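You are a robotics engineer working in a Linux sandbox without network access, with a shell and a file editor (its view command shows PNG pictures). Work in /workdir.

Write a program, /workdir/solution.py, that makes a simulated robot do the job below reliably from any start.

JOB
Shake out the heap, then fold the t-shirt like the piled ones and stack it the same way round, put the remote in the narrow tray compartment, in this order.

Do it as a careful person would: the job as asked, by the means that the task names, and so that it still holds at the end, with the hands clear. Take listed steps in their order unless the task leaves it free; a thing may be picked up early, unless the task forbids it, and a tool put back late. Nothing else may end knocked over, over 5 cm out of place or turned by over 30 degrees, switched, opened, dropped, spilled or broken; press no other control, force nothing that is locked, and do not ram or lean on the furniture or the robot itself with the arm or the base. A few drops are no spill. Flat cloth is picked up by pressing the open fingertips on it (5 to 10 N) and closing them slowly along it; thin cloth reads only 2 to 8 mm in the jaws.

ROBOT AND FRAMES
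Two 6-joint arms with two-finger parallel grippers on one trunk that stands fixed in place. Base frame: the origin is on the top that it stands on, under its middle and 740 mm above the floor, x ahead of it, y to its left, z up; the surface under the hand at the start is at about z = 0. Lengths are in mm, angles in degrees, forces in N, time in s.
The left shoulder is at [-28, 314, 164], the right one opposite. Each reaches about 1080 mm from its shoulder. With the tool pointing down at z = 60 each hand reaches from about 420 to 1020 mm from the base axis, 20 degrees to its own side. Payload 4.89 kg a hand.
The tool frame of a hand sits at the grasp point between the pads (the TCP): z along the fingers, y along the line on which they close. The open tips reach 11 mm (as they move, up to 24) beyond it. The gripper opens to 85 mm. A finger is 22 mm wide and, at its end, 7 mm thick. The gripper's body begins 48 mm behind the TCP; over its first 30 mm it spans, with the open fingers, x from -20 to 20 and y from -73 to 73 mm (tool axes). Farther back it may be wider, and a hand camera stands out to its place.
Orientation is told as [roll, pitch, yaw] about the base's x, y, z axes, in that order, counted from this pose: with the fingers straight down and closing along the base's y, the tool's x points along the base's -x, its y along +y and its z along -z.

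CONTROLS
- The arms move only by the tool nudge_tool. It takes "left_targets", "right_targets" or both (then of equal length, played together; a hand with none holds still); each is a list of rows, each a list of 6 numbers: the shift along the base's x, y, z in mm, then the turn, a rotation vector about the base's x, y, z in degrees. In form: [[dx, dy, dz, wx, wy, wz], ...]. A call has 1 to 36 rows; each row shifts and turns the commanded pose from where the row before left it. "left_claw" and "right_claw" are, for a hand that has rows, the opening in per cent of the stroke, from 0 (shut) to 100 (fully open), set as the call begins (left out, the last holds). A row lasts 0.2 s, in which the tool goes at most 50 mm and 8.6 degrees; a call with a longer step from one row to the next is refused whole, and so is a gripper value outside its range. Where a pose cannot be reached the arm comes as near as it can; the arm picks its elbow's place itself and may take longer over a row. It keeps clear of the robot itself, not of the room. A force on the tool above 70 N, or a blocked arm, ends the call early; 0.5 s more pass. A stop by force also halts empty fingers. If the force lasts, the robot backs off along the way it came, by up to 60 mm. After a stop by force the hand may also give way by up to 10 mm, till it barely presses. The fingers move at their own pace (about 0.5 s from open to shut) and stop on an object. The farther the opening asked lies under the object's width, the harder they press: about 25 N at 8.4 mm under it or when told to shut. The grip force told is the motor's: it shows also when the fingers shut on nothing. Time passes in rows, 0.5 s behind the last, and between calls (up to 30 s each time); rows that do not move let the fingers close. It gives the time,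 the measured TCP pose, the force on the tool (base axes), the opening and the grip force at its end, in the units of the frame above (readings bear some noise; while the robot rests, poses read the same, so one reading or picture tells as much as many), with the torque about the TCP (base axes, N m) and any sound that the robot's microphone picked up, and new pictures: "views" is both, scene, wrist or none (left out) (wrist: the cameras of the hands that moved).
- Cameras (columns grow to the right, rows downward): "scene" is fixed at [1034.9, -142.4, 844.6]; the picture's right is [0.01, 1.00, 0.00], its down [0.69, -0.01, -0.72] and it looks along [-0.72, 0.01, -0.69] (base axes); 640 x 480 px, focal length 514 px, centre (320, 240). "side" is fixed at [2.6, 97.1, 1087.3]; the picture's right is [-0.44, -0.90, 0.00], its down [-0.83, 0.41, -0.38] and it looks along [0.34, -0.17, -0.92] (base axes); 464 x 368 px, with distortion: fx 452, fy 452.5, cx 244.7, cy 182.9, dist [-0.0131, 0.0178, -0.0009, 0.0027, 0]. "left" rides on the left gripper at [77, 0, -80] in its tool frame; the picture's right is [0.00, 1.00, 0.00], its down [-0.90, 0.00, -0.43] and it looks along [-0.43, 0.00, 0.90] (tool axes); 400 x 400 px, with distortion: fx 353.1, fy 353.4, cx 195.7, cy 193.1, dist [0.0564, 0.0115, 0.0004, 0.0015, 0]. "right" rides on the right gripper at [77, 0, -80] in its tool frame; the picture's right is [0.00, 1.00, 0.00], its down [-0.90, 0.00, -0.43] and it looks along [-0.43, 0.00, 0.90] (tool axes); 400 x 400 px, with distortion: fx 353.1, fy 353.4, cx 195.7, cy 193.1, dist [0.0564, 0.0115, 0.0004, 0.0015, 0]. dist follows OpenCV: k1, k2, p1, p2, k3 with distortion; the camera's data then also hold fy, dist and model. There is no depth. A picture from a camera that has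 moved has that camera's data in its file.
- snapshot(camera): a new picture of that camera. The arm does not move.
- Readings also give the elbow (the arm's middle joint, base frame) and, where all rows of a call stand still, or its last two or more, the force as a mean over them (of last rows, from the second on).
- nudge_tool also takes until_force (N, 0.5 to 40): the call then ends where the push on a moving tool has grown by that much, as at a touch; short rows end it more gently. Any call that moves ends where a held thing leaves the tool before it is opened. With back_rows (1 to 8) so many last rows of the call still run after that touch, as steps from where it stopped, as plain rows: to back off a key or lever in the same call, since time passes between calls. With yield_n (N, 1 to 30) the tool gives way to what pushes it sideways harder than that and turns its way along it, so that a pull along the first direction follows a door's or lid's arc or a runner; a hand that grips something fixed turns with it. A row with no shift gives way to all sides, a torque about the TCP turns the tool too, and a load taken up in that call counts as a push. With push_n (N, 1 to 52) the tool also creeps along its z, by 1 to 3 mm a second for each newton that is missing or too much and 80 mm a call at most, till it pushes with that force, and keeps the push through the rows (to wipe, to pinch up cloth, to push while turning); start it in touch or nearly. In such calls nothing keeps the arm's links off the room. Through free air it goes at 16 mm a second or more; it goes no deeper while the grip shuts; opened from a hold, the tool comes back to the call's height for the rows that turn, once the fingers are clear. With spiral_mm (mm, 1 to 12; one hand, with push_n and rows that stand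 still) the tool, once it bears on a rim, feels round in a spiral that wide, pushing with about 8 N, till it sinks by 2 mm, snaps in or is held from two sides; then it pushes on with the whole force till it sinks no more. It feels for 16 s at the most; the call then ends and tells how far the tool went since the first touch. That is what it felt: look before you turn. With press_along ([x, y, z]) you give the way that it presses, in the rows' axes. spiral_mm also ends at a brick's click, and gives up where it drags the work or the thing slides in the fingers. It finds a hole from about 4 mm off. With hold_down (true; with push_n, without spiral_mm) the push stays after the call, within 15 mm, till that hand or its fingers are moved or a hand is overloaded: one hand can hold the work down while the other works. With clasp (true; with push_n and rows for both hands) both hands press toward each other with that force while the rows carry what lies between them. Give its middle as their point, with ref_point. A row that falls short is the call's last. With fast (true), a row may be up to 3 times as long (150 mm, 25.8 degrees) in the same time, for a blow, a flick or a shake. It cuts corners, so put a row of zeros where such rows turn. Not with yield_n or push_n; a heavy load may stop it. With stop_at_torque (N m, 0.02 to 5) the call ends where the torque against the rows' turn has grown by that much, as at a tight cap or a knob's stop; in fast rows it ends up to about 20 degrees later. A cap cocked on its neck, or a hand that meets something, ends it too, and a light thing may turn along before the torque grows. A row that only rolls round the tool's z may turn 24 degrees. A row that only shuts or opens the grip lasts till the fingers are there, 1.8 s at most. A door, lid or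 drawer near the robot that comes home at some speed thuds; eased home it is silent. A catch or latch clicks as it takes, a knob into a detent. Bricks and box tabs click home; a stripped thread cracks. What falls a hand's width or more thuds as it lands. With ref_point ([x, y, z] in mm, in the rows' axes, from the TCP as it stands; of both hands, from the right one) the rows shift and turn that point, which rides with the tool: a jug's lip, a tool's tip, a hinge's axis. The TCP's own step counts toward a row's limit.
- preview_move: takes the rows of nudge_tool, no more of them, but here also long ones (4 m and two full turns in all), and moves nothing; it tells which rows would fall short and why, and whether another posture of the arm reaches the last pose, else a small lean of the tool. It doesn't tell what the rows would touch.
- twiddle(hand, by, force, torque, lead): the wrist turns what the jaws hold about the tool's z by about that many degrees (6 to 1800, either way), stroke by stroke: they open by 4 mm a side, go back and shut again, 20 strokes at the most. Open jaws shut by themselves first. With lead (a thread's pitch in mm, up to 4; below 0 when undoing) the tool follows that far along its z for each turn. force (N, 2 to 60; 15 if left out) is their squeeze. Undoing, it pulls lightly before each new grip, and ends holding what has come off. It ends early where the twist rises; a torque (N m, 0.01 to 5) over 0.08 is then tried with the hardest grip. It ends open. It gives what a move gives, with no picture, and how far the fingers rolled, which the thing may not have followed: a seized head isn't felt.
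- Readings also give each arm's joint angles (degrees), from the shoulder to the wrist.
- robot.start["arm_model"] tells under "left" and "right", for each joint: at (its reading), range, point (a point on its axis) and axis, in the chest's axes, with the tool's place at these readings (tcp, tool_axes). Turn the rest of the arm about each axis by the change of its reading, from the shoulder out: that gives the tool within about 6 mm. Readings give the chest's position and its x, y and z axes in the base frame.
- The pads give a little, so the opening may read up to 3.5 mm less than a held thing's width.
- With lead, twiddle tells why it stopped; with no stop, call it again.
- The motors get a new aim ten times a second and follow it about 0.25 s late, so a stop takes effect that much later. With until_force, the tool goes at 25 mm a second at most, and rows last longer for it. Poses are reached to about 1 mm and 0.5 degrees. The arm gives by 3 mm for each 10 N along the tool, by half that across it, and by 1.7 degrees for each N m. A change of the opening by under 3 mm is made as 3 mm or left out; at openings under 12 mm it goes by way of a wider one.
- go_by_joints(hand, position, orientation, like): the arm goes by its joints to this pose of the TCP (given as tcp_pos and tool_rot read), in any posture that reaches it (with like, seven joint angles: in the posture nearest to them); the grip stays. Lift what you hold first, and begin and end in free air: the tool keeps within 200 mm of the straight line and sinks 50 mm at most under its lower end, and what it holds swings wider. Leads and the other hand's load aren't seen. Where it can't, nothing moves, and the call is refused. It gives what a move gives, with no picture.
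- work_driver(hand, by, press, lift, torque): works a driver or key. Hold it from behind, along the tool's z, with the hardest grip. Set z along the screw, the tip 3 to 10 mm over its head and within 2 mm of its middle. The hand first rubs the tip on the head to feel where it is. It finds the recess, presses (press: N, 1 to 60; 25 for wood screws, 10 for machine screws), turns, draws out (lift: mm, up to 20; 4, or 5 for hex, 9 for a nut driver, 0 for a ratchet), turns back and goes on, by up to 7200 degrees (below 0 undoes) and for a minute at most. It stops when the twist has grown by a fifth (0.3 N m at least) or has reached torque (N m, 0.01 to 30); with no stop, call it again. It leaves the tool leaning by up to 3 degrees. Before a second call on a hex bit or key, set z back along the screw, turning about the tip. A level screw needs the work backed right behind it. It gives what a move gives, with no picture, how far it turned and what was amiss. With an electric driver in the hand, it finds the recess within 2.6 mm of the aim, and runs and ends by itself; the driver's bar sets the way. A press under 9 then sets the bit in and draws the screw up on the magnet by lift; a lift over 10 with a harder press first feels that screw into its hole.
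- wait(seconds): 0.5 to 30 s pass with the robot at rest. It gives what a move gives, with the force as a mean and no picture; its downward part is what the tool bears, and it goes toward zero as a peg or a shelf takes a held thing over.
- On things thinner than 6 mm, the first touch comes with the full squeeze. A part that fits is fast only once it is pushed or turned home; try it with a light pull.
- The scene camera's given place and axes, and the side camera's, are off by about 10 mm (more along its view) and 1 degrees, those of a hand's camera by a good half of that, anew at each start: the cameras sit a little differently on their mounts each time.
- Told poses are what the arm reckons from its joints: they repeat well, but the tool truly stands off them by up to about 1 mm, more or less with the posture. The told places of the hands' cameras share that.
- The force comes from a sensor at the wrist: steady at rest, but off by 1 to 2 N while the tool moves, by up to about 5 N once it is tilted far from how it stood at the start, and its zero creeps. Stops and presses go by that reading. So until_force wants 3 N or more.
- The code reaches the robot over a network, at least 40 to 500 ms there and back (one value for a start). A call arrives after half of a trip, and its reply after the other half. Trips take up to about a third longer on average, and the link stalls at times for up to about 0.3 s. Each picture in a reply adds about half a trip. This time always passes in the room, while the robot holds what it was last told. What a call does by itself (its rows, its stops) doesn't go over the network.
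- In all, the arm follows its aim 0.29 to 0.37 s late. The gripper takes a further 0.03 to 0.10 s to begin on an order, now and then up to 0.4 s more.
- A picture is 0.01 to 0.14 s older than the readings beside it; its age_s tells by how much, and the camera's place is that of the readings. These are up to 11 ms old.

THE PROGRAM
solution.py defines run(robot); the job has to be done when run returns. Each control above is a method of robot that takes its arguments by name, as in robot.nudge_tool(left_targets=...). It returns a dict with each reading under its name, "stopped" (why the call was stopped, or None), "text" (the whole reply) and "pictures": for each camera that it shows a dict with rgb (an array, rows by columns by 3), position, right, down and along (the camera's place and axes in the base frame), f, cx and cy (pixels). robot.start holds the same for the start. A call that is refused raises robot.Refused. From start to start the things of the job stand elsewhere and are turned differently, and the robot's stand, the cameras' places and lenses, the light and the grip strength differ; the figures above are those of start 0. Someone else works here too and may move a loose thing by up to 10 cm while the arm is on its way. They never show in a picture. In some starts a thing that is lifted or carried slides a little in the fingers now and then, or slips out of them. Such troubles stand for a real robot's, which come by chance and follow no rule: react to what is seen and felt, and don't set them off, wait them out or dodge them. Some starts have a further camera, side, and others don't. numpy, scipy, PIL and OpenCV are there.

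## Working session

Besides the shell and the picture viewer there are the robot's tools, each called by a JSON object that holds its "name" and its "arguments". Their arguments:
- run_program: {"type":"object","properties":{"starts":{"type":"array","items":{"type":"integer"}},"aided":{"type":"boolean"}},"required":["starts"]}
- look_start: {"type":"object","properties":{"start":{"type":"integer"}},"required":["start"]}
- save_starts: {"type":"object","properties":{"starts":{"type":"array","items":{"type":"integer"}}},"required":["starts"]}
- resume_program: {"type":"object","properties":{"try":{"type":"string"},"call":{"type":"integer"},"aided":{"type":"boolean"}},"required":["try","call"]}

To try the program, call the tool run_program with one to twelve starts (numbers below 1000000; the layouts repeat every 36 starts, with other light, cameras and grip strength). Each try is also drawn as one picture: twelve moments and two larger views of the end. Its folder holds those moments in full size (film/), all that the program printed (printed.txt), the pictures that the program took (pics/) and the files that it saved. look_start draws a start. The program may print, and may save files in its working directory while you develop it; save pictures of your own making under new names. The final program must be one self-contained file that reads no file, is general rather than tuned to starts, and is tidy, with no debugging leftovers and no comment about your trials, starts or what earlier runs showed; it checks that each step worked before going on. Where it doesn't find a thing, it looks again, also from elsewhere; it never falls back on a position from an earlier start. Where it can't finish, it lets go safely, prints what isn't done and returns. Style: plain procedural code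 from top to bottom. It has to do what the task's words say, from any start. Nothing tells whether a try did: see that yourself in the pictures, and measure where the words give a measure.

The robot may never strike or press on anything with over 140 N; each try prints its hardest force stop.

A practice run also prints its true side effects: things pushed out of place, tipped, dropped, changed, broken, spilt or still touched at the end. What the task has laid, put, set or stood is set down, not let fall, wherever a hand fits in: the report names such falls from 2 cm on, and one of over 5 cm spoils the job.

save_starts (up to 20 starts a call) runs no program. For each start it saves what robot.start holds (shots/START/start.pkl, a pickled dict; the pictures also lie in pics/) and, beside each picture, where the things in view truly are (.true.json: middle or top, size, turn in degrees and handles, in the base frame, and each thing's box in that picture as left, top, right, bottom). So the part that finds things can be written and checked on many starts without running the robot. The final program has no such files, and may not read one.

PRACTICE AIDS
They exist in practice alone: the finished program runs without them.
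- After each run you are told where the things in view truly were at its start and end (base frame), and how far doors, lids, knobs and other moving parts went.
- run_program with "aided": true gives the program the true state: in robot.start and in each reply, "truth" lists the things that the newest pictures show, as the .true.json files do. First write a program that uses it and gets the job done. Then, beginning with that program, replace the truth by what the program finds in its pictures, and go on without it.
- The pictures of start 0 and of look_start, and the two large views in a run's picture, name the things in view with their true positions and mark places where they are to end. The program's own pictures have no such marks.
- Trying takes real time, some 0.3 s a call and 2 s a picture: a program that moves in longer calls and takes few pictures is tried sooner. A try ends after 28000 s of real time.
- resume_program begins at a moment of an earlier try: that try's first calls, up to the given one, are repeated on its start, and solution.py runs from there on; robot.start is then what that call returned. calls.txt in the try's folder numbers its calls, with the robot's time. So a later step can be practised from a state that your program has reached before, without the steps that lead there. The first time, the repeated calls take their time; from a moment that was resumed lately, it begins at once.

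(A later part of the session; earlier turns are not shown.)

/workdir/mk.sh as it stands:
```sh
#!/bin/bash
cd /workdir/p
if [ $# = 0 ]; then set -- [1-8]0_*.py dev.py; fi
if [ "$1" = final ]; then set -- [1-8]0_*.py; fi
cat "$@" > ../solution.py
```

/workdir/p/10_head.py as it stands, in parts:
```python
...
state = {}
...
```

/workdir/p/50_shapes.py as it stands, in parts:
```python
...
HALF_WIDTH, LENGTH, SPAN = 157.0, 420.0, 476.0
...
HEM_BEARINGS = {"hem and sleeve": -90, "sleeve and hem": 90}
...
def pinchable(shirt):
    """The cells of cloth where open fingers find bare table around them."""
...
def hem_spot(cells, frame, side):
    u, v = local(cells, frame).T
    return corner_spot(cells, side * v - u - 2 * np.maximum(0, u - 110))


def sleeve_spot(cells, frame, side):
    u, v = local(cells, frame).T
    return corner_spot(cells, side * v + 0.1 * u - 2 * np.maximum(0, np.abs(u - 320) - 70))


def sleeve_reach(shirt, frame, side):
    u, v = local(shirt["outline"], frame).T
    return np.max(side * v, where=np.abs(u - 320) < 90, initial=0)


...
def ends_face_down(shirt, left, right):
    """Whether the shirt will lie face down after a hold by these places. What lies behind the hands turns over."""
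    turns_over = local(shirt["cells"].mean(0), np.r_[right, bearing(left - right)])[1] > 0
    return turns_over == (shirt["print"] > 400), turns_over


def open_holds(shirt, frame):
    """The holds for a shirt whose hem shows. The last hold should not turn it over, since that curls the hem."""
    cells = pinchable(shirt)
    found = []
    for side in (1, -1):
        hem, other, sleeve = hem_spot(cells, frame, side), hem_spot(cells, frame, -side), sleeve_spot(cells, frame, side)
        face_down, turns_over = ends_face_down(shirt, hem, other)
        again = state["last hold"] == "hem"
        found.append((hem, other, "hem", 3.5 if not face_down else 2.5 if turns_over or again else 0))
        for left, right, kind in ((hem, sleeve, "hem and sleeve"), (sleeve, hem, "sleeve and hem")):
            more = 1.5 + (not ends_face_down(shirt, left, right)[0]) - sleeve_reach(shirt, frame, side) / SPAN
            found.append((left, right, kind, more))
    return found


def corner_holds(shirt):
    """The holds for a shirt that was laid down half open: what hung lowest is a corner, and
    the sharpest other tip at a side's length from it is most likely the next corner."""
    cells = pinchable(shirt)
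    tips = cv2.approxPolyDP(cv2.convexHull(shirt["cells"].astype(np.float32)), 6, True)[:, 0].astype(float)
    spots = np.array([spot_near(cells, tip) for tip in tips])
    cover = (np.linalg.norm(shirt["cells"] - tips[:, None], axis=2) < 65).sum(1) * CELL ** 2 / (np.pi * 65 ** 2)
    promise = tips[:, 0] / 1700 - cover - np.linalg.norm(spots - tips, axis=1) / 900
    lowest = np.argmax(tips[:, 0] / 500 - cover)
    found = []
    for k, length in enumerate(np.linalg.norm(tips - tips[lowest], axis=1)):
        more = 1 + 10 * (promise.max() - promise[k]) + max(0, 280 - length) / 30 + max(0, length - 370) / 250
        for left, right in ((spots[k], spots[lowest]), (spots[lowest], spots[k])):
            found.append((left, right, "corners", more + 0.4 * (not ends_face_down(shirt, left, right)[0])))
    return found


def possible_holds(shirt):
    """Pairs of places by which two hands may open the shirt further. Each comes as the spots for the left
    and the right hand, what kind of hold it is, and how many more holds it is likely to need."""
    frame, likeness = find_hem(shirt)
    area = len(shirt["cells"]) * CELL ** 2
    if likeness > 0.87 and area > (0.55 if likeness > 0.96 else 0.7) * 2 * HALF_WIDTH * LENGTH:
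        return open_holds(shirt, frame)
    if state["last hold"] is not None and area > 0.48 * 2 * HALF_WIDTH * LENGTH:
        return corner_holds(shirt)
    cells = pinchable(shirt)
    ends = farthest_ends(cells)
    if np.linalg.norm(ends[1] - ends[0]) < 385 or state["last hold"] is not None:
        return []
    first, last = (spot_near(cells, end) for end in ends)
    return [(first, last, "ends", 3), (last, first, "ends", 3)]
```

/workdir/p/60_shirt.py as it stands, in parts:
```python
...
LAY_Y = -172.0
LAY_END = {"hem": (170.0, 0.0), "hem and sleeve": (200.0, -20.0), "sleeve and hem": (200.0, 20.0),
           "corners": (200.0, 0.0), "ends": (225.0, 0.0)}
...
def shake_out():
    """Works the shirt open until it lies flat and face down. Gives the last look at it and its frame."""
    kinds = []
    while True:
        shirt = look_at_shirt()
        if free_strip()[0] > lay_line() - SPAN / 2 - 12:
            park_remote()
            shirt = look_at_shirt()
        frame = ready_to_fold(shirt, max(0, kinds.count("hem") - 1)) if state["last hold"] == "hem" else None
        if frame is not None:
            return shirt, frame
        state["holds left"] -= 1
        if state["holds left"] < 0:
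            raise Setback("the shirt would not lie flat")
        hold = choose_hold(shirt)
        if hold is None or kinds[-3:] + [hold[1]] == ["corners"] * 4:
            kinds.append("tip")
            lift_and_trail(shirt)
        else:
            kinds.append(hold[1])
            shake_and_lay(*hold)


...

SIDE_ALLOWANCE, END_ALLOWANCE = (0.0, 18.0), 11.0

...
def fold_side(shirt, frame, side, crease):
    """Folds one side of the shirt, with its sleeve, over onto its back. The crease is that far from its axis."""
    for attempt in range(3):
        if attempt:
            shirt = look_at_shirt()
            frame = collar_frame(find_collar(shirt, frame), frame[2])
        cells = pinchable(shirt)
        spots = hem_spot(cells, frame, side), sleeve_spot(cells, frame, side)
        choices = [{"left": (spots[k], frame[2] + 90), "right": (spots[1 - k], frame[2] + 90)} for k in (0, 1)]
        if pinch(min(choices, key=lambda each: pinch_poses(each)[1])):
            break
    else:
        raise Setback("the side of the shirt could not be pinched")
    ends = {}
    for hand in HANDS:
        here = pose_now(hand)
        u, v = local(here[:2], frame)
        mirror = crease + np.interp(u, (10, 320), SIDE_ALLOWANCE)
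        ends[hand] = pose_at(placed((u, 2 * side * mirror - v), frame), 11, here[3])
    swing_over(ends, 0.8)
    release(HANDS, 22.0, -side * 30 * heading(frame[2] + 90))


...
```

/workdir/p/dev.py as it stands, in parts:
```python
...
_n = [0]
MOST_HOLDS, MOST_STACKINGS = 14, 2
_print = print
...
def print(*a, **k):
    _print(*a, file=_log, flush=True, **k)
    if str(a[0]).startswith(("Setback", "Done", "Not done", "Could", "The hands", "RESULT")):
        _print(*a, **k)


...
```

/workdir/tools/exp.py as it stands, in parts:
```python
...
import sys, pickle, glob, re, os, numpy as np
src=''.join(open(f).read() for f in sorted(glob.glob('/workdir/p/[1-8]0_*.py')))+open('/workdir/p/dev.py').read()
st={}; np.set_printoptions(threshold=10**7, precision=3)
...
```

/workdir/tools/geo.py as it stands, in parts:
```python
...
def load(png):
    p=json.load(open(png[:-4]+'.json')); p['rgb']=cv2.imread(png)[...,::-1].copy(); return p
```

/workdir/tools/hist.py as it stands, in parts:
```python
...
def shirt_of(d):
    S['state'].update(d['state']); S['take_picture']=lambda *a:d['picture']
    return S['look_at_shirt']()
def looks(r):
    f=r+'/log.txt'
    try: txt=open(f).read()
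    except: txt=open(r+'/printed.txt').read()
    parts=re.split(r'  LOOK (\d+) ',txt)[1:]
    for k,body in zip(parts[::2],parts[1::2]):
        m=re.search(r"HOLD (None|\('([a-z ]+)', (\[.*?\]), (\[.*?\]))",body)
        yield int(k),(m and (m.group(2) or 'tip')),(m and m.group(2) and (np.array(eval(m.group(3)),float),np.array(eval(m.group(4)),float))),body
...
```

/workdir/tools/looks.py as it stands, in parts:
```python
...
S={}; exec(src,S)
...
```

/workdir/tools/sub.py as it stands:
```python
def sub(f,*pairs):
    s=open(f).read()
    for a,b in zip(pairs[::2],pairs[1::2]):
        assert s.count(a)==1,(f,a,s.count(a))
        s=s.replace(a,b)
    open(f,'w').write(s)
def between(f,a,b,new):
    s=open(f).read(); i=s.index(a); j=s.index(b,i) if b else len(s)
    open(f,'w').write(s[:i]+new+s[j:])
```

View /tmp/l.png

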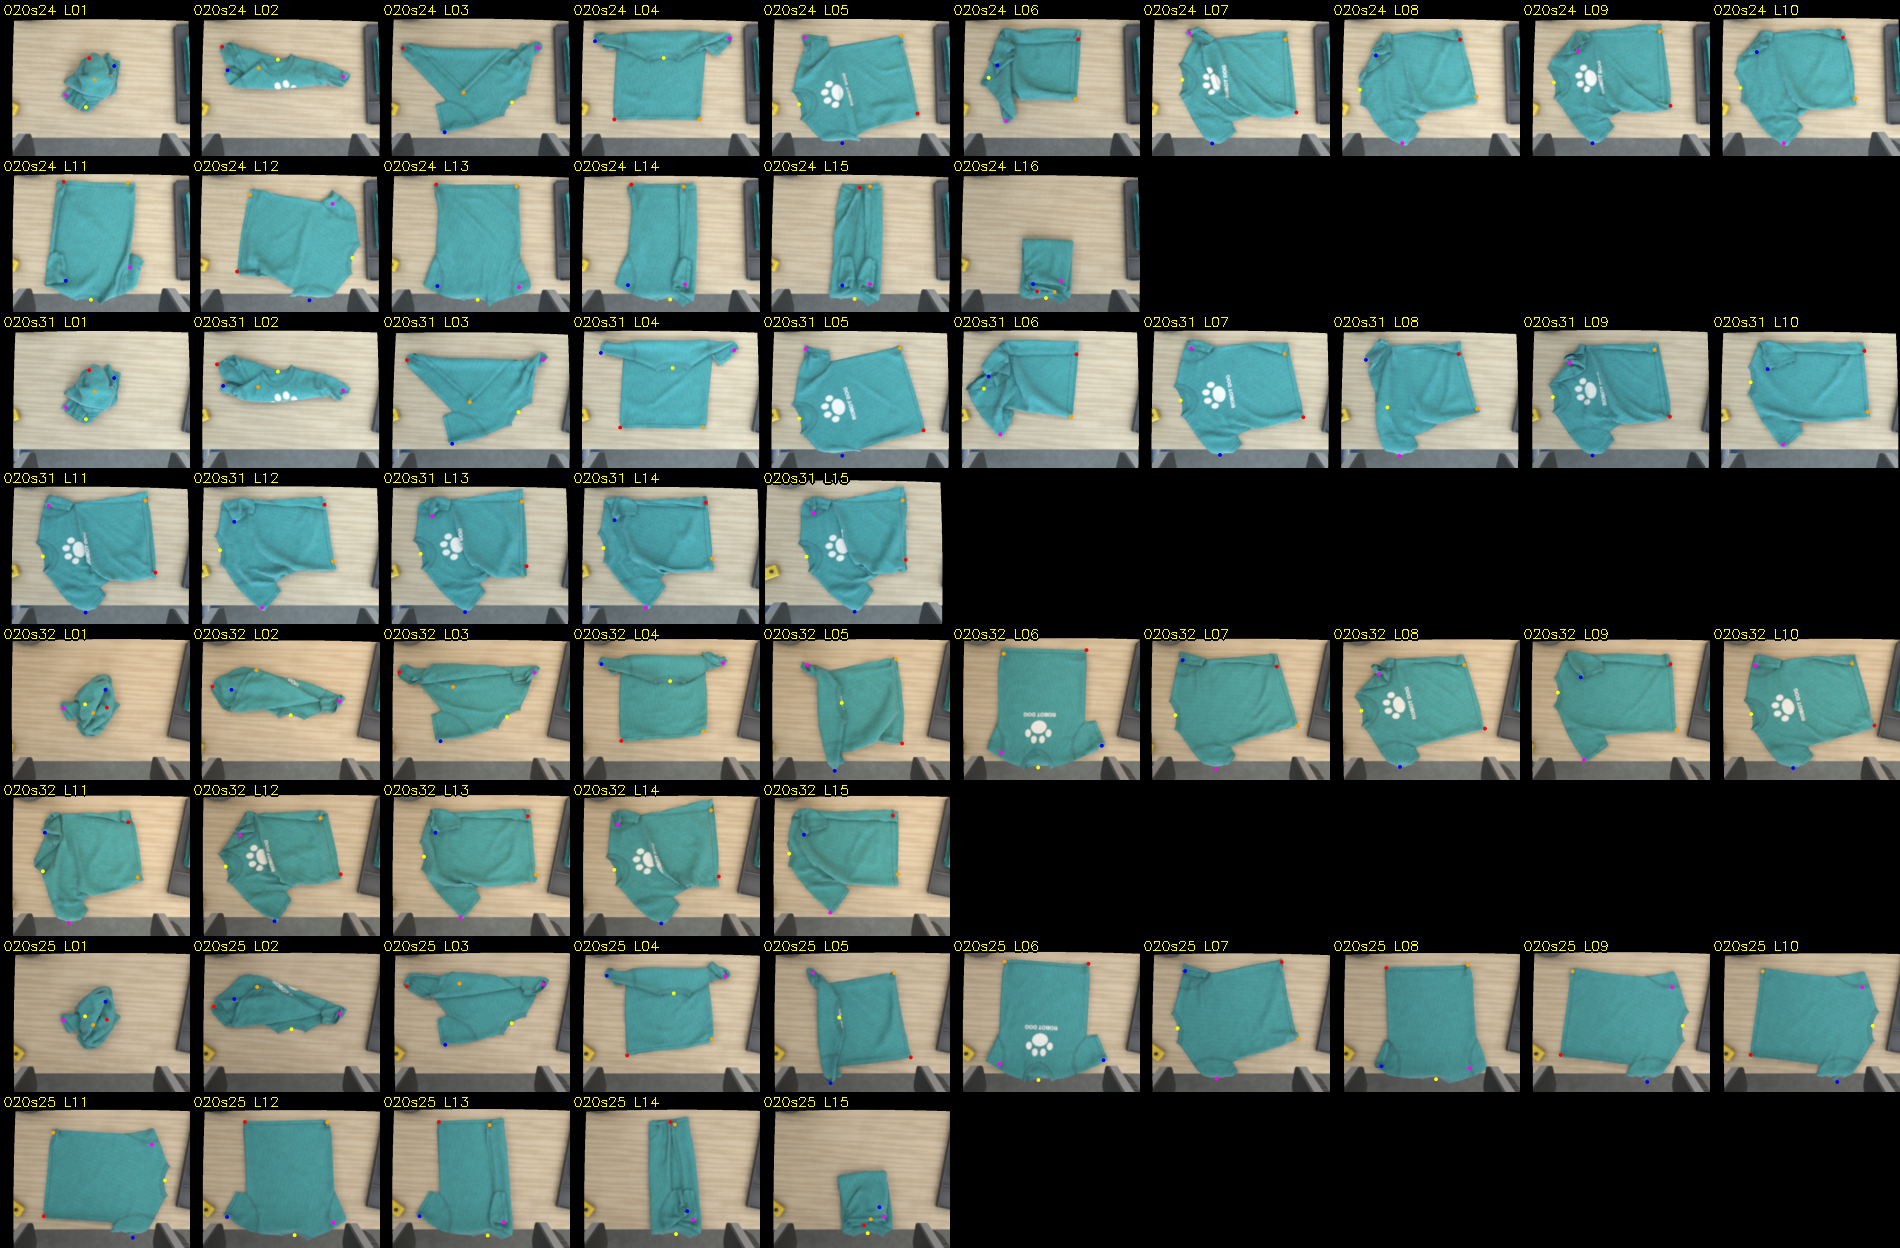

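```bash
cd /workdir && python3 - <<'E'
import sys; sys.path.insert(0,'tools')
from sub import sub, between
between('p/50_shapes.py','def open_holds','def corner_holds','''def open_holds(shirt, frame):
    """The holds for a shirt whose hem shows. Turning it over curls the held edge: a hem may curl, a side not."""
    cells = pinchable(shirt)
    found = []
    for side in (1, -1):
        hem, other, sleeve = hem_spot(cells, frame, side), hem_spot(cells, frame, -side), sleeve_spot(cells, frame, side)
        face_down, turns_over = ends_face_down(shirt, hem, other)
        found.append((hem, other, "hem", 3.5 if not face_down else 2.5 if state["last hold"] == "hem" else 0.4 * turns_over))
        for left, right, kind, more in ((hem, sleeve, "hem and sleeve", 1.9), (sleeve, hem, "sleeve and hem", 2.1)):
            turns_over = ends_face_down(shirt, left, right)[1]
            found.append((left, right, kind, more + 3 * turns_over - sleeve_reach(shirt, frame, side) / SPAN))
    return found


''')
sub('p/50_shapes.py','''    if likeness > 0.87 and area > (0.55 if likeness > 0.96 else 0.7) * 2 * HALF_WIDTH * LENGTH:
        return open_holds(shirt, frame)
''','''    plain = likeness > (0.76 if state["last hold"] in HEM_BEARINGS else 0.87)
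    if plain and area > (0.55 if likeness > 0.96 else 0.7) * 2 * HALF_WIDTH * LENGTH:
        return open_holds(shirt, frame)
''')
sub('p/60_shirt.py','"sleeve and hem": (200.0, 20.0),','"sleeve and hem": (218.0, 20.0),',
'''        if hold is None or kinds[-3:] + [hold[1]] == ["corners"] * 4:
''','''        stuck = len(kinds) > 8 and "tip" not in kinds[-9:]
        if hold is None or stuck or kinds[-3:] + [hold[1]] == ["corners"] * 4:
''',
'SIDE_ALLOWANCE, END_ALLOWANCE = (0.0, 18.0), 11.0','SLEEVE_ALLOWANCE, END_ALLOWANCE = ((170.0, 230.0), (9.0, 19.0)), 12.0',
'mirror = crease + np.interp(u, (10, 320), SIDE_ALLOWANCE)','mirror = crease + (u > LENGTH / 2) * np.interp(abs(v), *SLEEVE_ALLOWANCE)')
sub('p/dev.py','MOST_HOLDS, MOST_STACKINGS = 14, 2','MOST_HOLDS, MOST_STACKINGS = 22, 3')
E
./mk.sh
cat > tools/policy.py <<'E'
import sys,glob,pickle,re,numpy as np; sys.path.insert(0,'/workdir/tools')
from looks import S
from hist import shirt_of, looks
for r in sys.argv[1:]:
    for k,kind,sp,body in looks(r):
        if not kind: continue
        d=pickle.load(open(r+'/look%02d.pkl'%k,'rb')); sh=shirt_of(d)
        S['state']['reading']=READ if 'READ' in globals() else None
        S['pose_now']=lambda h:S['PARKED'][h].copy()
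        fr,lk=S['find_hem'](sh)
        if lk<0.7: continue
        h=S['choose_hold'](sh)
        new=h and (h[1],'flip' if S['ends_face_down'](sh,h[0]['left'][0],h[0]['right'][0])[1] else '')
        old=(kind,'flip' if sp and S['ends_face_down'](sh,*sp)[1] else '')
        if lk>0.87 or old!=new and h: print(r[5:],k,'last',d['state']['last hold'],'lk %.2f ang %d print %d'%(lk,fr[2],sh['print']),old,'->',new, h and np.round(np.r_[h[0]['left'][0],h[0]['right'][0]]))
E
python3 tools/policy.py runs/020_start*
```

```text
020_start24 4 last corners lk 1.00 ang -180 print 0 ('hem and sleeve', '') -> ('hem and sleeve', '') [476. -66. 194.  46.]
020_start24 5 last hem and sleeve lk 1.00 ang -78 print 4704 ('hem and sleeve', 'flip') -> ('hem', 'flip') [199. -20. 469.  37.]
020_start24 7 last corners lk 1.00 ang -84 print 4244 ('hem and sleeve', 'flip') -> ('hem', 'flip') [184.  -6. 460.  27.]
020_start24 8 last hem and sleeve lk 0.84 ang -74 print 0 ('corners', 'flip') -> ('hem', '') [419.  -8. 178. -69.]
020_start24 9 last corners lk 1.00 ang -84 print 4712 ('hem and sleeve', 'flip') -> ('hem', 'flip') [158. -26. 441.   7.]
020_start24 10 last hem and sleeve lk 0.90 ang -78 print 0 ('hem', '') -> ('hem', '') [427. -11. 178. -57.]
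020_start24 11 last hem lk 0.88 ang -4 print 0 ('sleeve and hem', '') -> ('sleeve and hem', '') [444. -20. 168. -48.]
020_start24 12 last sleeve and hem lk 0.99 ang 82 print 0 ('hem', '') -> ('hem', '') [ 192. -295.  472. -337.]
020_start25 4 last corners lk 1.00 ang -172 print 0 ('hem and sleeve', '') -> ('hem and sleeve', '') [426. -21. 189.  33.]
020_start25 5 last hem and sleeve lk 1.00 ang -78 print 112 ('hem', '') -> ('hem', '') [483.   6. 202. -49.]
020_start25 6 last hem lk 1.00 ang -4 print 5536 ('hem and sleeve', 'flip') -> ('sleeve and hem', '') [495.  29. 170. -35.]
020_start25 7 last hem and sleeve lk 0.99 ang -78 print 0 ('hem', '') -> ('hem', '') [419.  34. 157. -22.]
020_start25 8 last hem lk 1.00 ang 0 print 0 ('sleeve and hem', '') -> ('sleeve and hem', '') [527.  29. 172. -31.]
020_start25 9 last sleeve and hem lk 1.00 ang 82 print 0 ('hem', '') -> ('hem', '') [ 187. -327.  479. -363.]
020_start25 10 last sleeve and hem lk 1.00 ang 82 print 0 ('sleeve and hem', '') -> ('hem', '') [ 187. -327.  479. -363.]
020_start25 11 last sleeve and hem lk 1.00 ang 82 print 0 ('hem', '') -> ('hem', '') [ 204. -322.  500. -352.]
020_start26 3 last ends lk 0.98 ang -180 print 0 ('hem and sleeve', '') -> ('hem and sleeve', '') [490.  23. 218.  46.]
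020_start26 4 last hem and sleeve lk 1.00 ang -78 print 0 ('hem', '') -> ('hem', '') [484.  -2. 198. -52.]
020_start27 4 last corners lk 0.96 ang 84 print 0 ('hem', '') -> ('hem', '') [ 188. -342.  459. -365.]
020_start27 5 last corners lk 0.96 ang 84 print 0 ('sleeve and hem', '') -> ('hem', '') [ 188. -342.  459. -365.]
020_start27 6 last sleeve and hem lk 0.98 ang 82 print 0 ('hem', '') -> ('hem', '') [ 207. -321.  469. -368.]
020_start27 16 last corners lk 0.96 ang 88 print 0 ('hem', '') -> ('hem', '') [ 181. -346.  451. -351.]
020_start28 4 last corners lk 1.00 ang 172 print 2824 ('sleeve and hem', 'flip') -> ('hem', 'flip') [ 515.  -46.  472. -325.]
020_start28 5 last sleeve and hem lk 0.96 ang 78 print 0 ('hem', '') -> ('hem', '') [ 181. -344.  432. -406.]
020_start28 6 last sleeve and hem lk 0.96 ang 78 print 0 ('sleeve and hem', '') -> ('hem', '') [ 181. -344.  432. -406.]
020_start28 7 last sleeve and hem lk 0.93 ang 74 print 0 ('hem', '') -> ('hem', '') [ 210. -335.  452. -400.]
020_start29 4 last ends lk 1.00 ang -180 print 0 ('hem and sleeve', '') -> ('hem and sleeve', '') [502. -23. 217.  47.]
020_start29 5 last hem and sleeve lk 1.00 ang -78 print 0 ('hem', '') -> ('hem', '') [485.  20. 192. -39.]
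020_start30 5 last corners lk 1.00 ang 160 print 568 ('sleeve and hem', 'flip') -> ('hem', 'flip') [ 514. -103.  410. -376.]
020_start30 6 last sleeve and hem lk 1.00 ang 78 print 0 ('hem', '') -> ('hem', '') [ 153. -297.  439. -353.]
020_start30 7 last sleeve and hem lk 1.00 ang 78 print 0 ('sleeve and hem', '') -> ('hem', '') [ 153. -298.  439. -353.]
020_start30 8 last sleeve and hem lk 1.00 ang 82 print 0 ('hem', '') -> ('hem', '') [ 206. -316.  489. -354.]
020_start31 4 last corners lk 1.00 ang -180 print 0 ('hem and sleeve', '') -> ('hem and sleeve', '') [465. -46. 185.  69.]
020_start31 5 last hem and sleeve lk 1.00 ang -74 print 5180 ('hem and sleeve', 'flip') -> ('hem', 'flip') [194. -23. 475.  56.]
020_start31 7 last corners lk 0.94 ang -76 print 5076 ('hem and sleeve', 'flip') -> ('hem', 'flip') [183.  -1. 430.  53.]
020_start31 8 last hem and sleeve lk 0.82 ang -70 print 0 ('corners', 'flip') -> ('hem', '') [411.   0. 178. -63.]
020_start31 9 last corners lk 0.90 ang 120 print 4232 ('sleeve and hem', 'flip') -> ('sleeve and hem', 'flip') [ 432.    5.  524. -307.]
020_start31 10 last sleeve and hem lk 0.79 ang 86 print 0 ('corners', 'flip') -> ('hem', '') [ 176. -335.  521. -269.]
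020_start31 11 last corners lk 1.00 ang -84 print 4676 ('hem and sleeve', 'flip') -> ('hem', 'flip') [155.  -3. 444.  27.]
020_start31 13 last corners lk 1.00 ang -84 print 4140 ('hem and sleeve', 'flip') -> ('hem', 'flip') [147. -21. 433.  -7.]
020_start32 4 last corners lk 1.00 ang -176 print 0 ('hem and sleeve', '') -> ('hem and sleeve', '') [436. -48. 192.  27.]
020_start32 5 last hem and sleeve lk 0.95 ang -86 print 32 ('hem', '') -> ('hem', '') [475. -22. 195. -45.]
020_start32 6 last hem lk 1.00 ang 0 print 5404 ('hem and sleeve', 'flip') -> ('sleeve and hem', '') [486.  20. 164. -46.]
020_start32 7 last hem and sleeve lk 0.86 ang -70 print 0 ('corners', 'flip') -> ('hem', '') [415.  30. 180. -41.]
020_start32 8 last corners lk 0.90 ang 116 print 5176 ('sleeve and hem', 'flip') -> ('sleeve and hem', '') [ 194. -223.  319. -417.]
020_start32 9 last sleeve and hem lk 0.80 ang 106 print 0 ('corners', 'flip') -> ('hem', '') [ 183. -353.  525. -292.]
020_start32 10 last corners lk 0.89 ang -72 print 5292 ('hem and sleeve', 'flip') -> ('hem', 'flip') [183. -11. 425.  42.]
020_start32 11 last hem and sleeve lk 0.79 ang -82 print 0 ('corners', 'flip') -> ('hem', '') [412. -22. 181. -68.]
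020_start32 12 last corners lk 0.89 ang 128 print 4428 ('sleeve and hem', 'flip') -> ('hem', 'flip') [ 525. -260.  324. -402.]
020_start32 13 last sleeve and hem lk 0.79 ang 86 print 0 ('corners', 'flip') -> ('hem', '') [ 176. -326.  477. -288.]
020_start32 14 last corners lk 0.98 ang -84 print 4264 ('hem and sleeve', 'flip') -> ('hem', 'flip') [147. -21. 431.  -1.]
020_start33 4 last corners lk 0.91 ang 88 print 0 ('corners', 'flip') -> ('corners', 'flip') [ 182.   22.  470. -295.]
020_start33 7 last ends lk 0.92 ang -112 print 3400 ('hem and sleeve', 'flip') -> ('hem', 'flip') [213.  29. 481. -65.]
020_start33 8 last hem and sleeve lk 0.89 ang -70 print 0 ('hem', '') -> ('hem', '') [409.  57. 180. -24.]
020_start34 3 last ends lk 0.99 ang -176 print 0 ('hem and sleeve', '') -> ('hem and sleeve', '') [476.  31. 214.  37.]
020_start34 4 last hem and sleeve lk 1.00 ang -82 print 0 ('hem', '') -> ('hem', '') [492. -21. 197. -59.]
020_start35 3 last ends lk 1.00 ang -180 print 3720 ('sleeve and hem', 'flip') -> ('hem', 'flip') [ 510.  -18.  516. -314.]
020_start35 4 last sleeve and hem lk 0.99 ang 82 print 0 ('hem', '') -> ('hem', '') [ 183. -307.  450. -351.]
020_start35 5 last sleeve and hem lk 0.98 ang 82 print 0 ('sleeve and hem', '') -> ('hem', '') [ 184. -307.  450. -351.]
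020_start35 6 last sleeve and hem lk 1.00 ang 82 print 0 ('hem', '') -> ('hem', '') [ 197. -321.  478. -368.]
```

{"name": "run_program", "arguments": {"starts": [60,61,63,67,68,69,37,40,43,46,49,52]}}

```text
start 60: the program ran to its end; ended at 386 s after 170 calls; force stops 0; side effects: none; picture: runs/023_start60/film.png
truly, at the start (base frame, mm): teal t-shirt middle [353.0, -186.0, 32.0], its own corners (two of the hem, then the upper outer ends) [[268.0, -201.0, 2.0], [345.0, -182.0, 1.0], [401.0, -284.0, 1.0], [296.0, -112.0, 1.0]], the middle of its top edge [443.0, -213.0, 2.0], 20% lying open; remote middle [433.0, -506.0, 13.0], turned 67.0 degrees; narrow tray compartment top [459.0, 224.0, 4.0], turned 92.0 degrees; shop rag middle [717.0, -972.0, 221.0], its own corners [[606.0, -858.0, 221.0], [601.0, -1076.0, 221.0], [821.0, -1082.0, 221.0], [826.0, -864.0, 221.0]], 100% lying open; folded t-shirt middle [290.0, 221.0, 35.0], turned 93.0 degrees; show tray middle [324.0, 220.0, 12.0], turned 92.0 degrees; folded t-shirt middle [280.0, 217.0, 14.0], turned 91.0 degrees
truly, at the end (base frame, mm): teal t-shirt middle [314.0, 223.0, 63.0], its own corners (two of the hem, then the upper outer ends) [[272.0, 143.0, 47.0], [256.0, 294.0, 51.0], [241.0, 242.0, 57.0], [281.0, 227.0, 52.0]], the middle of its top edge [188.0, 204.0, 47.0], 30% lying open; remote middle [462.0, 225.0, 17.0], turned 92.0 degrees; narrow tray compartment top [460.0, 224.0, 4.0], turned 92.0 degrees; folded t-shirt middle [291.0, 221.0, 35.0], turned 93.0 degrees; show tray middle [325.0, 220.0, 12.0], turned 92.0 degrees; folded t-shirt middle [281.0, 218.0, 14.0], turned 91.0 degrees
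RESULT flaw 0.98 c=150 over [7, 18, 10, 16] print 1440 of 1438 at [26, -7] []
Done.

start 61: the program ran to its end; ended at 718 s after 277 calls; force stops 0; side effects: none; picture: runs/023_start61/film.png
truly, at the start (base frame, mm): teal t-shirt middle [349.0, -181.0, 32.0], its own corners (two of the hem, then the upper outer ends) [[359.0, -138.0, 1.0], [378.0, -187.0, 2.0], [361.0, -294.0, 1.0], [295.0, -143.0, 1.0]], the middle of its top edge [347.0, -216.0, 43.0], 19% lying open; remote middle [459.0, -483.0, 13.0], turned 54.0 degrees; narrow tray compartment top [454.0, 228.0, 4.0], turned 79.0 degrees
truly, at the end (base frame, mm): teal t-shirt middle [310.0, 258.0, 60.0], its own corners (two of the hem, then the upper outer ends) [[235.0, 184.0, 50.0], [273.0, 326.0, 53.0], [244.0, 270.0, 52.0], [244.0, 225.0, 47.0]], the middle of its top edge [175.0, 278.0, 47.0], 32% lying open; remote middle [455.0, 227.0, 17.0], turned 79.0 degrees; narrow tray compartment top [454.0, 228.0, 4.0], turned 79.0 degrees; folded t-shirt middle [289.0, 262.0, 35.0], turned 80.0 degrees; show tray middle [322.0, 253.0, 12.0], turned 79.0 degrees; folded t-shirt middle [281.0, 268.0, 14.0], turned 78.0 degrees
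RESULT flaw 1.72 c=135 over [-9, 15, 21, 15] print 1437 of 1436 at [51, 0] []
Setback in folding and stacking the shirt: the arms have no room for a move
Setback in folding and stacking the shirt: the arms have no room for a move
RESULT flaw 0.77 c=257 over [11, 12, 15, 12] print 1451 of 1436 at [11, -2] []
Done.

start 63: the program ran to its end; ended at 836 s after 329 calls; force stops 0; side effects: none; picture: runs/023_start63/film.png
truly, at the start (base frame, mm): teal t-shirt middle [355.0, -209.0, 32.0], its own corners (two of the hem, then the upper outer ends) [[345.0, -252.0, 1.0], [326.0, -203.0, 2.0], [343.0, -96.0, 1.0], [409.0, -247.0, 1.0]], the middle of its top edge [357.0, -174.0, 43.0], 19% lying open; remote middle [445.0, -524.0, 13.0], turned 130.0 degrees; narrow tray compartment top [482.0, 196.0, 4.0], turned 84.0 degrees; folded t-shirt middle [314.0, 216.0, 35.0], turned 85.0 degrees; show tray middle [348.0, 210.0, 12.0], turned 84.0 degrees; folded t-shirt middle [307.0, 219.0, 14.0], turned 83.0 degrees
truly, at the end (base frame, mm): teal t-shirt middle [292.0, -149.0, 6.0], its own corners (two of the hem, then the upper outer ends) [[249.0, -54.0, 7.0], [172.0, -347.0, 13.0], [445.0, -341.0, 11.0], [356.0, 17.0, 10.0]], the middle of its top edge [459.0, -84.0, 2.0], 70% lying open; remote middle [445.0, -524.0, 13.0], turned 130.0 degrees; narrow tray compartment top [482.0, 196.0, 4.0], turned 84.0 degrees; folded t-shirt middle [314.0, 216.0, 35.0], turned 85.0 degrees; show tray middle [348.0, 210.0, 12.0], turned 84.0 degrees; folded t-shirt middle [307.0, 219.0, 14.0], turned 83.0 degrees
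RESULT flaw 1.47 c=188 over [-6, 17, 17, 0] print 1471 of 1371 at [35, -7] []
Setback in folding and stacking the shirt: the arms have no room for a move
Setback in folding and stacking the shirt: the arms have no room for a move
Setback in folding and stacking the shirt: the arms have no room for a move
Setback in folding and stacking the shirt: the arms have no room for a move
Setback in folding and stacking the shirt: the arms have no room for a move
Setback in folding and stacking the shirt: a move fell short: out of reach
Setback in folding and stacking the shirt: a move fell short: out of reach
Setback in folding and stacking the shirt: the arms have no room for a move
Setback in folding and stacking the shirt: the shirt would not lie flat
Not done: folding and stacking the shirt, putting the remote in the tray

start 67: the program ran to its end; ended at 1119 s after 400 calls; force stops 0; side effects: none; picture: runs/023_start67/film.png
truly, at the start (base frame, mm): teal t-shirt middle [353.0, -186.0, 32.0], its own corners (two of the hem, then the upper outer ends) [[268.0, -201.0, 2.0], [345.0, -182.0, 1.0], [401.0, -284.0, 1.0], [296.0, -112.0, 1.0]], the middle of its top edge [443.0, -213.0, 2.0], 20% lying open; remote middle [442.0, -505.0, 13.0], turned 110.0 degrees; narrow tray compartment top [471.0, 246.0, 4.0], turned 80.0 degrees; shop rag middle [717.0, -972.0, 221.0], its own corners [[606.0, -858.0, 221.0], [601.0, -1076.0, 221.0], [821.0, -1082.0, 221.0], [826.0, -864.0, 221.0]], 100% lying open; folded t-shirt middle [305.0, 280.0, 35.0], turned 80.0 degrees; show tray middle [338.0, 271.0, 12.0], turned 80.0 degrees; folded t-shirt middle [298.0, 285.0, 14.0], turned 79.0 degrees
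truly, at the end (base frame, mm): teal t-shirt middle [323.0, 283.0, 63.0], its own corners (two of the hem, then the upper outer ends) [[224.0, 245.0, 51.0], [259.0, 361.0, 50.0], [298.0, 347.0, 60.0], [257.0, 275.0, 48.0]], the middle of its top edge [223.0, 308.0, 47.0], 25% lying open; remote middle [472.0, 248.0, 17.0], turned 80.0 degrees; narrow tray compartment top [471.0, 246.0, 4.0], turned 80.0 degrees; folded t-shirt middle [305.0, 280.0, 35.0], turned 80.0 degrees; show tray middle [338.0, 271.0, 12.0], turned 80.0 degrees; folded t-shirt middle [298.0, 285.0, 14.0], turned 79.0 degrees
RESULT flaw 1.15 c=141 over [1, 0, 10, 18] print 1470 of 1495 at [31, -3] []
Setback in folding and stacking the shirt: the folded shirt has not the size of those on the pile
RESULT flaw 0.69 c=380 over [-4, -5, 9, 9] print 1407 of 1507 at [22, 4] []
Done.

start 68: the program ran to its end; ended at 883 s after 359 calls; force stops 0; side effects: none; picture: runs/023_start68/film.png
truly, at the start (base frame, mm): teal t-shirt middle [349.0, -181.0, 32.0], its own corners (two of the hem, then the upper outer ends) [[359.0, -138.0, 1.0], [378.0, -187.0, 2.0], [361.0, -294.0, 1.0], [295.0, -143.0, 1.0]], the middle of its top edge [347.0, -216.0, 43.0], 19% lying open; remote middle [490.0, -524.0, 13.0], turned 72.0 degrees; narrow tray compartment top [450.0, 199.0, 4.0], turned 78.0 degrees; show tray middle [318.0, 227.0, 12.0], turned 78.0 degrees; folded t-shirt middle [285.0, 236.0, 35.0], turned 79.0 degrees; folded t-shirt middle [278.0, 241.0, 14.0], turned 78.0 degrees
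truly, at the end (base frame, mm): teal t-shirt middle [352.0, -194.0, 8.0], its own corners (two of the hem, then the upper outer ends) [[199.0, -274.0, 19.0], [206.0, -60.0, 20.0], [503.0, -110.0, 16.0], [391.0, -352.0, 1.0]], the middle of its top edge [531.0, -219.0, 4.0], 69% lying open; remote middle [490.0, -524.0, 13.0], turned 72.0 degrees; narrow tray compartment top [450.0, 199.0, 4.0], turned 78.0 degrees; folded t-shirt middle [285.0, 236.0, 35.0], turned 79.0 degrees; show tray middle [318.0, 226.0, 12.0], turned 78.0 degrees; folded t-shirt middle [278.0, 241.0, 14.0], turned 78.0 degrees
RESULT flaw 1.13 c=147 over [-2, 16, 12, 3] print 1462 of 1518 at [37, -4] []
Setback in folding and stacking the shirt: the arms have no room for a move
Setback in folding and stacking the shirt: the arms have no room for a move
Setback in folding and stacking the shirt: the arms have no room for a move
Setback in folding and stacking the shirt: a move fell short: stopped in row 27 (right hand): the arm was blocked (arm near the robot's body); the commanded pose is now the measured one
Setback in folding and stacking the shirt: a move fell short: out of reach
Setback in folding and stacking the shirt: a move fell short: out of reach
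Setback in folding and stacking the shirt: the shirt would not lie flat
Not done: folding and stacking the shirt, putting the remote in the tray

start 69: the program ran to its end; ended at 439 s after 178 calls; force stops 1, the hardest at 70 N; side effects: none; picture: runs/023_start69/film.png
truly, at the start (base frame, mm): teal t-shirt middle [355.0, -209.0, 32.0], its own corners (two of the hem, then the upper outer ends) [[345.0, -252.0, 1.0], [326.0, -203.0, 2.0], [343.0, -96.0, 1.0], [409.0, -247.0, 1.0]], the middle of its top edge [357.0, -174.0, 43.0], 19% lying open; remote middle [487.0, -488.0, 13.0], turned 63.0 degrees; narrow tray compartment top [462.0, 234.0, 4.0], turned 89.0 degrees; folded t-shirt middle [293.0, 240.0, 35.0], turned 90.0 degrees; show tray middle [327.0, 237.0, 12.0], turned 89.0 degrees; folded t-shirt middle [285.0, 239.0, 14.0], turned 88.0 degrees
truly, at the end (base frame, mm): teal t-shirt middle [319.0, 240.0, 65.0], its own corners (two of the hem, then the upper outer ends) [[254.0, 209.0, 50.0], [264.0, 298.0, 56.0], [261.0, 237.0, 66.0], [273.0, 182.0, 51.0]], the middle of its top edge [192.0, 241.0, 48.0], 26% lying open; remote middle [466.0, 234.0, 17.0], turned 89.0 degrees; narrow tray compartment top [463.0, 234.0, 4.0], turned 89.0 degrees; folded t-shirt middle [294.0, 240.0, 35.0], turned 90.0 degrees; show tray middle [328.0, 237.0, 12.0], turned 89.0 degrees; folded t-shirt middle [286.0, 239.0, 14.0], turned 88.0 degrees
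Setback in folding and stacking the shirt: the arms have no room for a move
Setback in folding and stacking the shirt: the arms have no room for a move
RESULT flaw 0.70 c=158 over [2, -2, 14, 2] print 1440 of 1371 at [11, -12] []
Done.

start 37: the program ran to its end; ended at 675 s after 279 calls; force stops 0; side effects: none; picture: runs/023_start37/film.png
truly, at the start (base frame, mm): teal t-shirt middle [353.0, -186.0, 32.0], its own corners (two of the hem, then the upper outer ends) [[268.0, -201.0, 2.0], [345.0, -182.0, 1.0], [401.0, -284.0, 1.0], [296.0, -112.0, 1.0]], the middle of its top edge [443.0, -213.0, 2.0], 20% lying open; remote middle [473.0, -537.0, 13.0], turned 67.0 degrees; narrow tray compartment top [462.0, 220.0, 4.0], turned 93.0 degrees; shop rag middle [717.0, -972.0, 221.0], its own corners [[606.0, -858.0, 221.0], [601.0, -1076.0, 221.0], [821.0, -1082.0, 221.0], [826.0, -864.0, 221.0]], 100% lying open; folded t-shirt middle [293.0, 213.0, 35.0], turned 94.0 degrees; folded t-shirt middle [283.0, 208.0, 14.0], turned 92.0 degrees; show tray middle [328.0, 212.0, 12.0], turned 93.0 degrees
truly, at the end (base frame, mm): teal t-shirt middle [309.0, 220.0, 65.0], its own corners (two of the hem, then the upper outer ends) [[256.0, 161.0, 50.0], [229.0, 290.0, 49.0], [252.0, 285.0, 73.0], [247.0, 230.0, 53.0]], the middle of its top edge [187.0, 228.0, 47.0], 28% lying open; remote middle [461.0, 218.0, 17.0], turned 93.0 degrees; narrow tray compartment top [462.0, 220.0, 4.0], turned 93.0 degrees; folded t-shirt middle [293.0, 213.0, 35.0], turned 94.0 degrees; show tray middle [328.0, 212.0, 12.0], turned 93.0 degrees; folded t-shirt middle [283.0, 208.0, 14.0], turned 92.0 degrees
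RESULT flaw 1.33 c=141 over [10, 25, -1, 18] print 1381 of 1211 at [25, -6] []
RESULT flaw 0.84 c=259 over [6, -1, 8, 17] print 1343 of 1217 at [15, 3] []
Done.

start 40: the program ran to its end; ended at 430 s after 180 calls; force stops 0; side effects: none; picture: runs/023_start40/film.png
truly, at the start (base frame, mm): teal t-shirt middle [355.0, -209.0, 32.0], its own corners (two of the hem, then the upper outer ends) [[345.0, -252.0, 1.0], [326.0, -203.0, 2.0], [343.0, -96.0, 1.0], [409.0, -247.0, 1.0]], the middle of its top edge [357.0, -174.0, 43.0], 19% lying open; remote middle [498.0, -492.0, 13.0], turned 104.0 degrees; narrow tray compartment top [470.0, 275.0, 4.0], turned 93.0 degrees; shop rag middle [717.0, -972.0, 221.0], its own corners [[606.0, -858.0, 221.0], [601.0, -1076.0, 221.0], [821.0, -1082.0, 221.0], [826.0, -864.0, 221.0]], 100% lying open
truly, at the end (base frame, mm): teal t-shirt middle [325.0, 271.0, 63.0], its own corners (two of the hem, then the upper outer ends) [[246.0, 226.0, 48.0], [246.0, 318.0, 49.0], [260.0, 286.0, 49.0], [296.0, 288.0, 57.0]], the middle of its top edge [204.0, 258.0, 48.0], 27% lying open; remote middle [471.0, 275.0, 17.0], turned 93.0 degrees; narrow tray compartment top [470.0, 275.0, 4.0], turned 93.0 degrees; folded t-shirt middle [301.0, 269.0, 35.0], turned 93.0 degrees; show tray middle [335.0, 268.0, 12.0], turned 93.0 degrees; folded t-shirt middle [291.0, 265.0, 14.0], turned 92.0 degrees
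RESULT flaw 0.73 c=160 over [-4, 1, 13, 3] print 1426 of 1486 at [28, -9] []
Done.

start 43: the program ran to its end; ended at 883 s after 361 calls; force stops 0; side effects: none; picture: runs/023_start43/film.png
truly, at the start (base frame, mm): teal t-shirt middle [353.0, -186.0, 32.0], its own corners (two of the hem, then the upper outer ends) [[268.0, -201.0, 2.0], [345.0, -182.0, 1.0], [401.0, -284.0, 1.0], [296.0, -112.0, 1.0]], the middle of its top edge [443.0, -213.0, 2.0], 20% lying open; remote middle [439.0, -484.0, 13.0], turned 94.0 degrees; narrow tray compartment top [461.0, 242.0, 4.0], turned 99.0 degrees
truly, at the end (base frame, mm): teal t-shirt middle [311.0, 227.0, 61.0], its own corners (two of the hem, then the upper outer ends) [[254.0, 150.0, 54.0], [251.0, 252.0, 54.0], [239.0, 280.0, 52.0], [251.0, 172.0, 50.0]], the middle of its top edge [190.0, 203.0, 47.0], 29% lying open; remote middle [460.0, 243.0, 17.0], turned 99.0 degrees; narrow tray compartment top [461.0, 242.0, 4.0], turned 99.0 degrees; folded t-shirt middle [294.0, 219.0, 35.0], turned 100.0 degrees; show tray middle [328.0, 222.0, 12.0], turned 99.0 degrees; folded t-shirt middle [285.0, 210.0, 14.0], turned 98.0 degrees
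RESULT flaw 1.44 c=144 over [9, 0, 6, 29] print 1503 of 1441 at [22, 0] []
RESULT flaw 0.58 c=341 over [1, 6, 12, 9] print 1472 of 1439 at [14, -2] []
Done.

start 46: the program ran to its end; ended at 1169 s after 419 calls; force stops 0; side effects: none; picture: runs/023_start46/film.png
truly, at the start (base frame, mm): teal t-shirt middle [355.0, -209.0, 32.0], its own corners (two of the hem, then the upper outer ends) [[345.0, -252.0, 1.0], [326.0, -203.0, 2.0], [343.0, -96.0, 1.0], [409.0, -247.0, 1.0]], the middle of its top edge [357.0, -174.0, 43.0], 19% lying open; remote middle [417.0, -517.0, 13.0], turned 88.0 degrees; narrow tray compartment top [479.0, 236.0, 4.0], turned 96.0 degrees; shop rag middle [717.0, -972.0, 221.0], its own corners [[606.0, -858.0, 221.0], [601.0, -1076.0, 221.0], [821.0, -1082.0, 221.0], [826.0, -864.0, 221.0]], 100% lying open
truly, at the end (base frame, mm): teal t-shirt middle [391.0, -172.0, 0.0], its own corners (two of the hem, then the upper outer ends) [[222.0, -233.0, 20.0], [511.0, -322.0, 12.0], [576.0, -137.0, -98.0], [192.0, -12.0, 10.0]], the middle of its top edge [439.0, 7.0, 2.0], 79% lying open; remote middle [417.0, -517.0, 13.0], turned 88.0 degrees; narrow tray compartment top [479.0, 236.0, 4.0], turned 96.0 degrees; folded t-shirt middle [311.0, 219.0, 35.0], turned 97.0 degrees; show tray middle [345.0, 221.0, 12.0], turned 96.0 degrees; folded t-shirt middle [301.0, 212.0, 14.0], turned 96.0 degrees
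RESULT flaw 1.20 c=160 over [8, 17, 11, 14] print 1543 of 1529 at [13, -3] []
RESULT flaw 1.19 c=284 over [7, 19, 11, 24] print 1409 of 1534 at [27, -6] []
Setback in folding and stacking the shirt: the arms have no room for a move
Setback in folding and stacking the shirt: the arms have no room for a move
Setback in folding and stacking the shirt: the shirt would not lie flat
Not done: folding and stacking the shirt, putting the remote in the tray

start 49: the program ran to its end; ended at 775 s after 295 calls; force stops 0; side effects: none; picture: runs/023_start49/film.png
truly, at the start (base frame, mm): teal t-shirt middle [355.0, -209.0, 32.0], its own corners (two of the hem, then the upper outer ends) [[345.0, -252.0, 1.0], [326.0, -203.0, 2.0], [343.0, -96.0, 1.0], [409.0, -247.0, 1.0]], the middle of its top edge [357.0, -174.0, 43.0], 19% lying open; remote middle [508.0, -502.0, 13.0], turned 94.0 degrees; narrow tray compartment top [480.0, 231.0, 4.0], turned 97.0 degrees; folded t-shirt middle [312.0, 213.0, 35.0], turned 98.0 degrees; show tray middle [346.0, 215.0, 12.0], turned 97.0 degrees
truly, at the end (base frame, mm): teal t-shirt middle [331.0, 217.0, 63.0], its own corners (two of the hem, then the upper outer ends) [[304.0, 129.0, 47.0], [276.0, 279.0, 50.0], [262.0, 192.0, 49.0], [325.0, 191.0, 70.0]], the middle of its top edge [223.0, 190.0, 49.0], 26% lying open; remote middle [481.0, 230.0, 17.0], turned 97.0 degrees; narrow tray compartment top [480.0, 231.0, 4.0], turned 97.0 degrees; folded t-shirt middle [312.0, 213.0, 35.0], turned 98.0 degrees; show tray middle [346.0, 215.0, 12.0], turned 97.0 degrees; folded t-shirt middle [302.0, 205.0, 14.0], turned 96.0 degrees
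Setback in folding and stacking the shirt: a move fell short: out of reach
Setback in folding and stacking the shirt: a move fell short: out of reach
Setback in folding and stacking the shirt: the arms have no room for a move
Setback in folding and stacking the shirt: a move fell short: out of reach
Setback in folding and stacking the shirt: the arms have no room for a move
Setback in folding and stacking the shirt: a move fell short: out of reach
RESULT flaw 0.83 c=275 over [-7, 4, 7, 14] print 1404 of 1401 at [21, -7] []
Done.

start 52: the program ran to its end; ended at 415 s after 154 calls; force stops 0; side effects: none; picture: runs/023_start52/film.png
truly, at the start (base frame, mm): teal t-shirt middle [351.0, -204.0, 32.0], its own corners (two of the hem, then the upper outer ends) [[436.0, -189.0, 2.0], [359.0, -209.0, 1.0], [303.0, -106.0, 1.0], [408.0, -278.0, 1.0]], the middle of its top edge [261.0, -177.0, 2.0], 20% lying open; remote middle [449.0, -501.0, 13.0], turned 95.0 degrees; narrow tray compartment top [469.0, 220.0, 4.0], turned 79.0 degrees; folded t-shirt middle [304.0, 255.0, 35.0], turned 80.0 degrees; show tray middle [337.0, 245.0, 12.0], turned 79.0 degrees; folded t-shirt middle [296.0, 260.0, 14.0], turned 78.0 degrees
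truly, at the end (base frame, mm): teal t-shirt middle [334.0, 257.0, 62.0], its own corners (two of the hem, then the upper outer ends) [[252.0, 206.0, 49.0], [277.0, 316.0, 49.0], [271.0, 318.0, 48.0], [313.0, 313.0, 61.0]], the middle of its top edge [211.0, 278.0, 47.0], 27% lying open; remote middle [472.0, 218.0, 17.0], turned 79.0 degrees; narrow tray compartment top [470.0, 220.0, 4.0], turned 79.0 degrees; folded t-shirt middle [304.0, 254.0, 35.0], turned 80.0 degrees; show tray middle [337.0, 245.0, 12.0], turned 79.0 degrees; folded t-shirt middle [297.0, 260.0, 14.0], turned 78.0 degrees
RESULT flaw 0.82 c=134 over [-3, -1, 16, 11] print 1438 of 1481 at [26, -5] []
Done.
```

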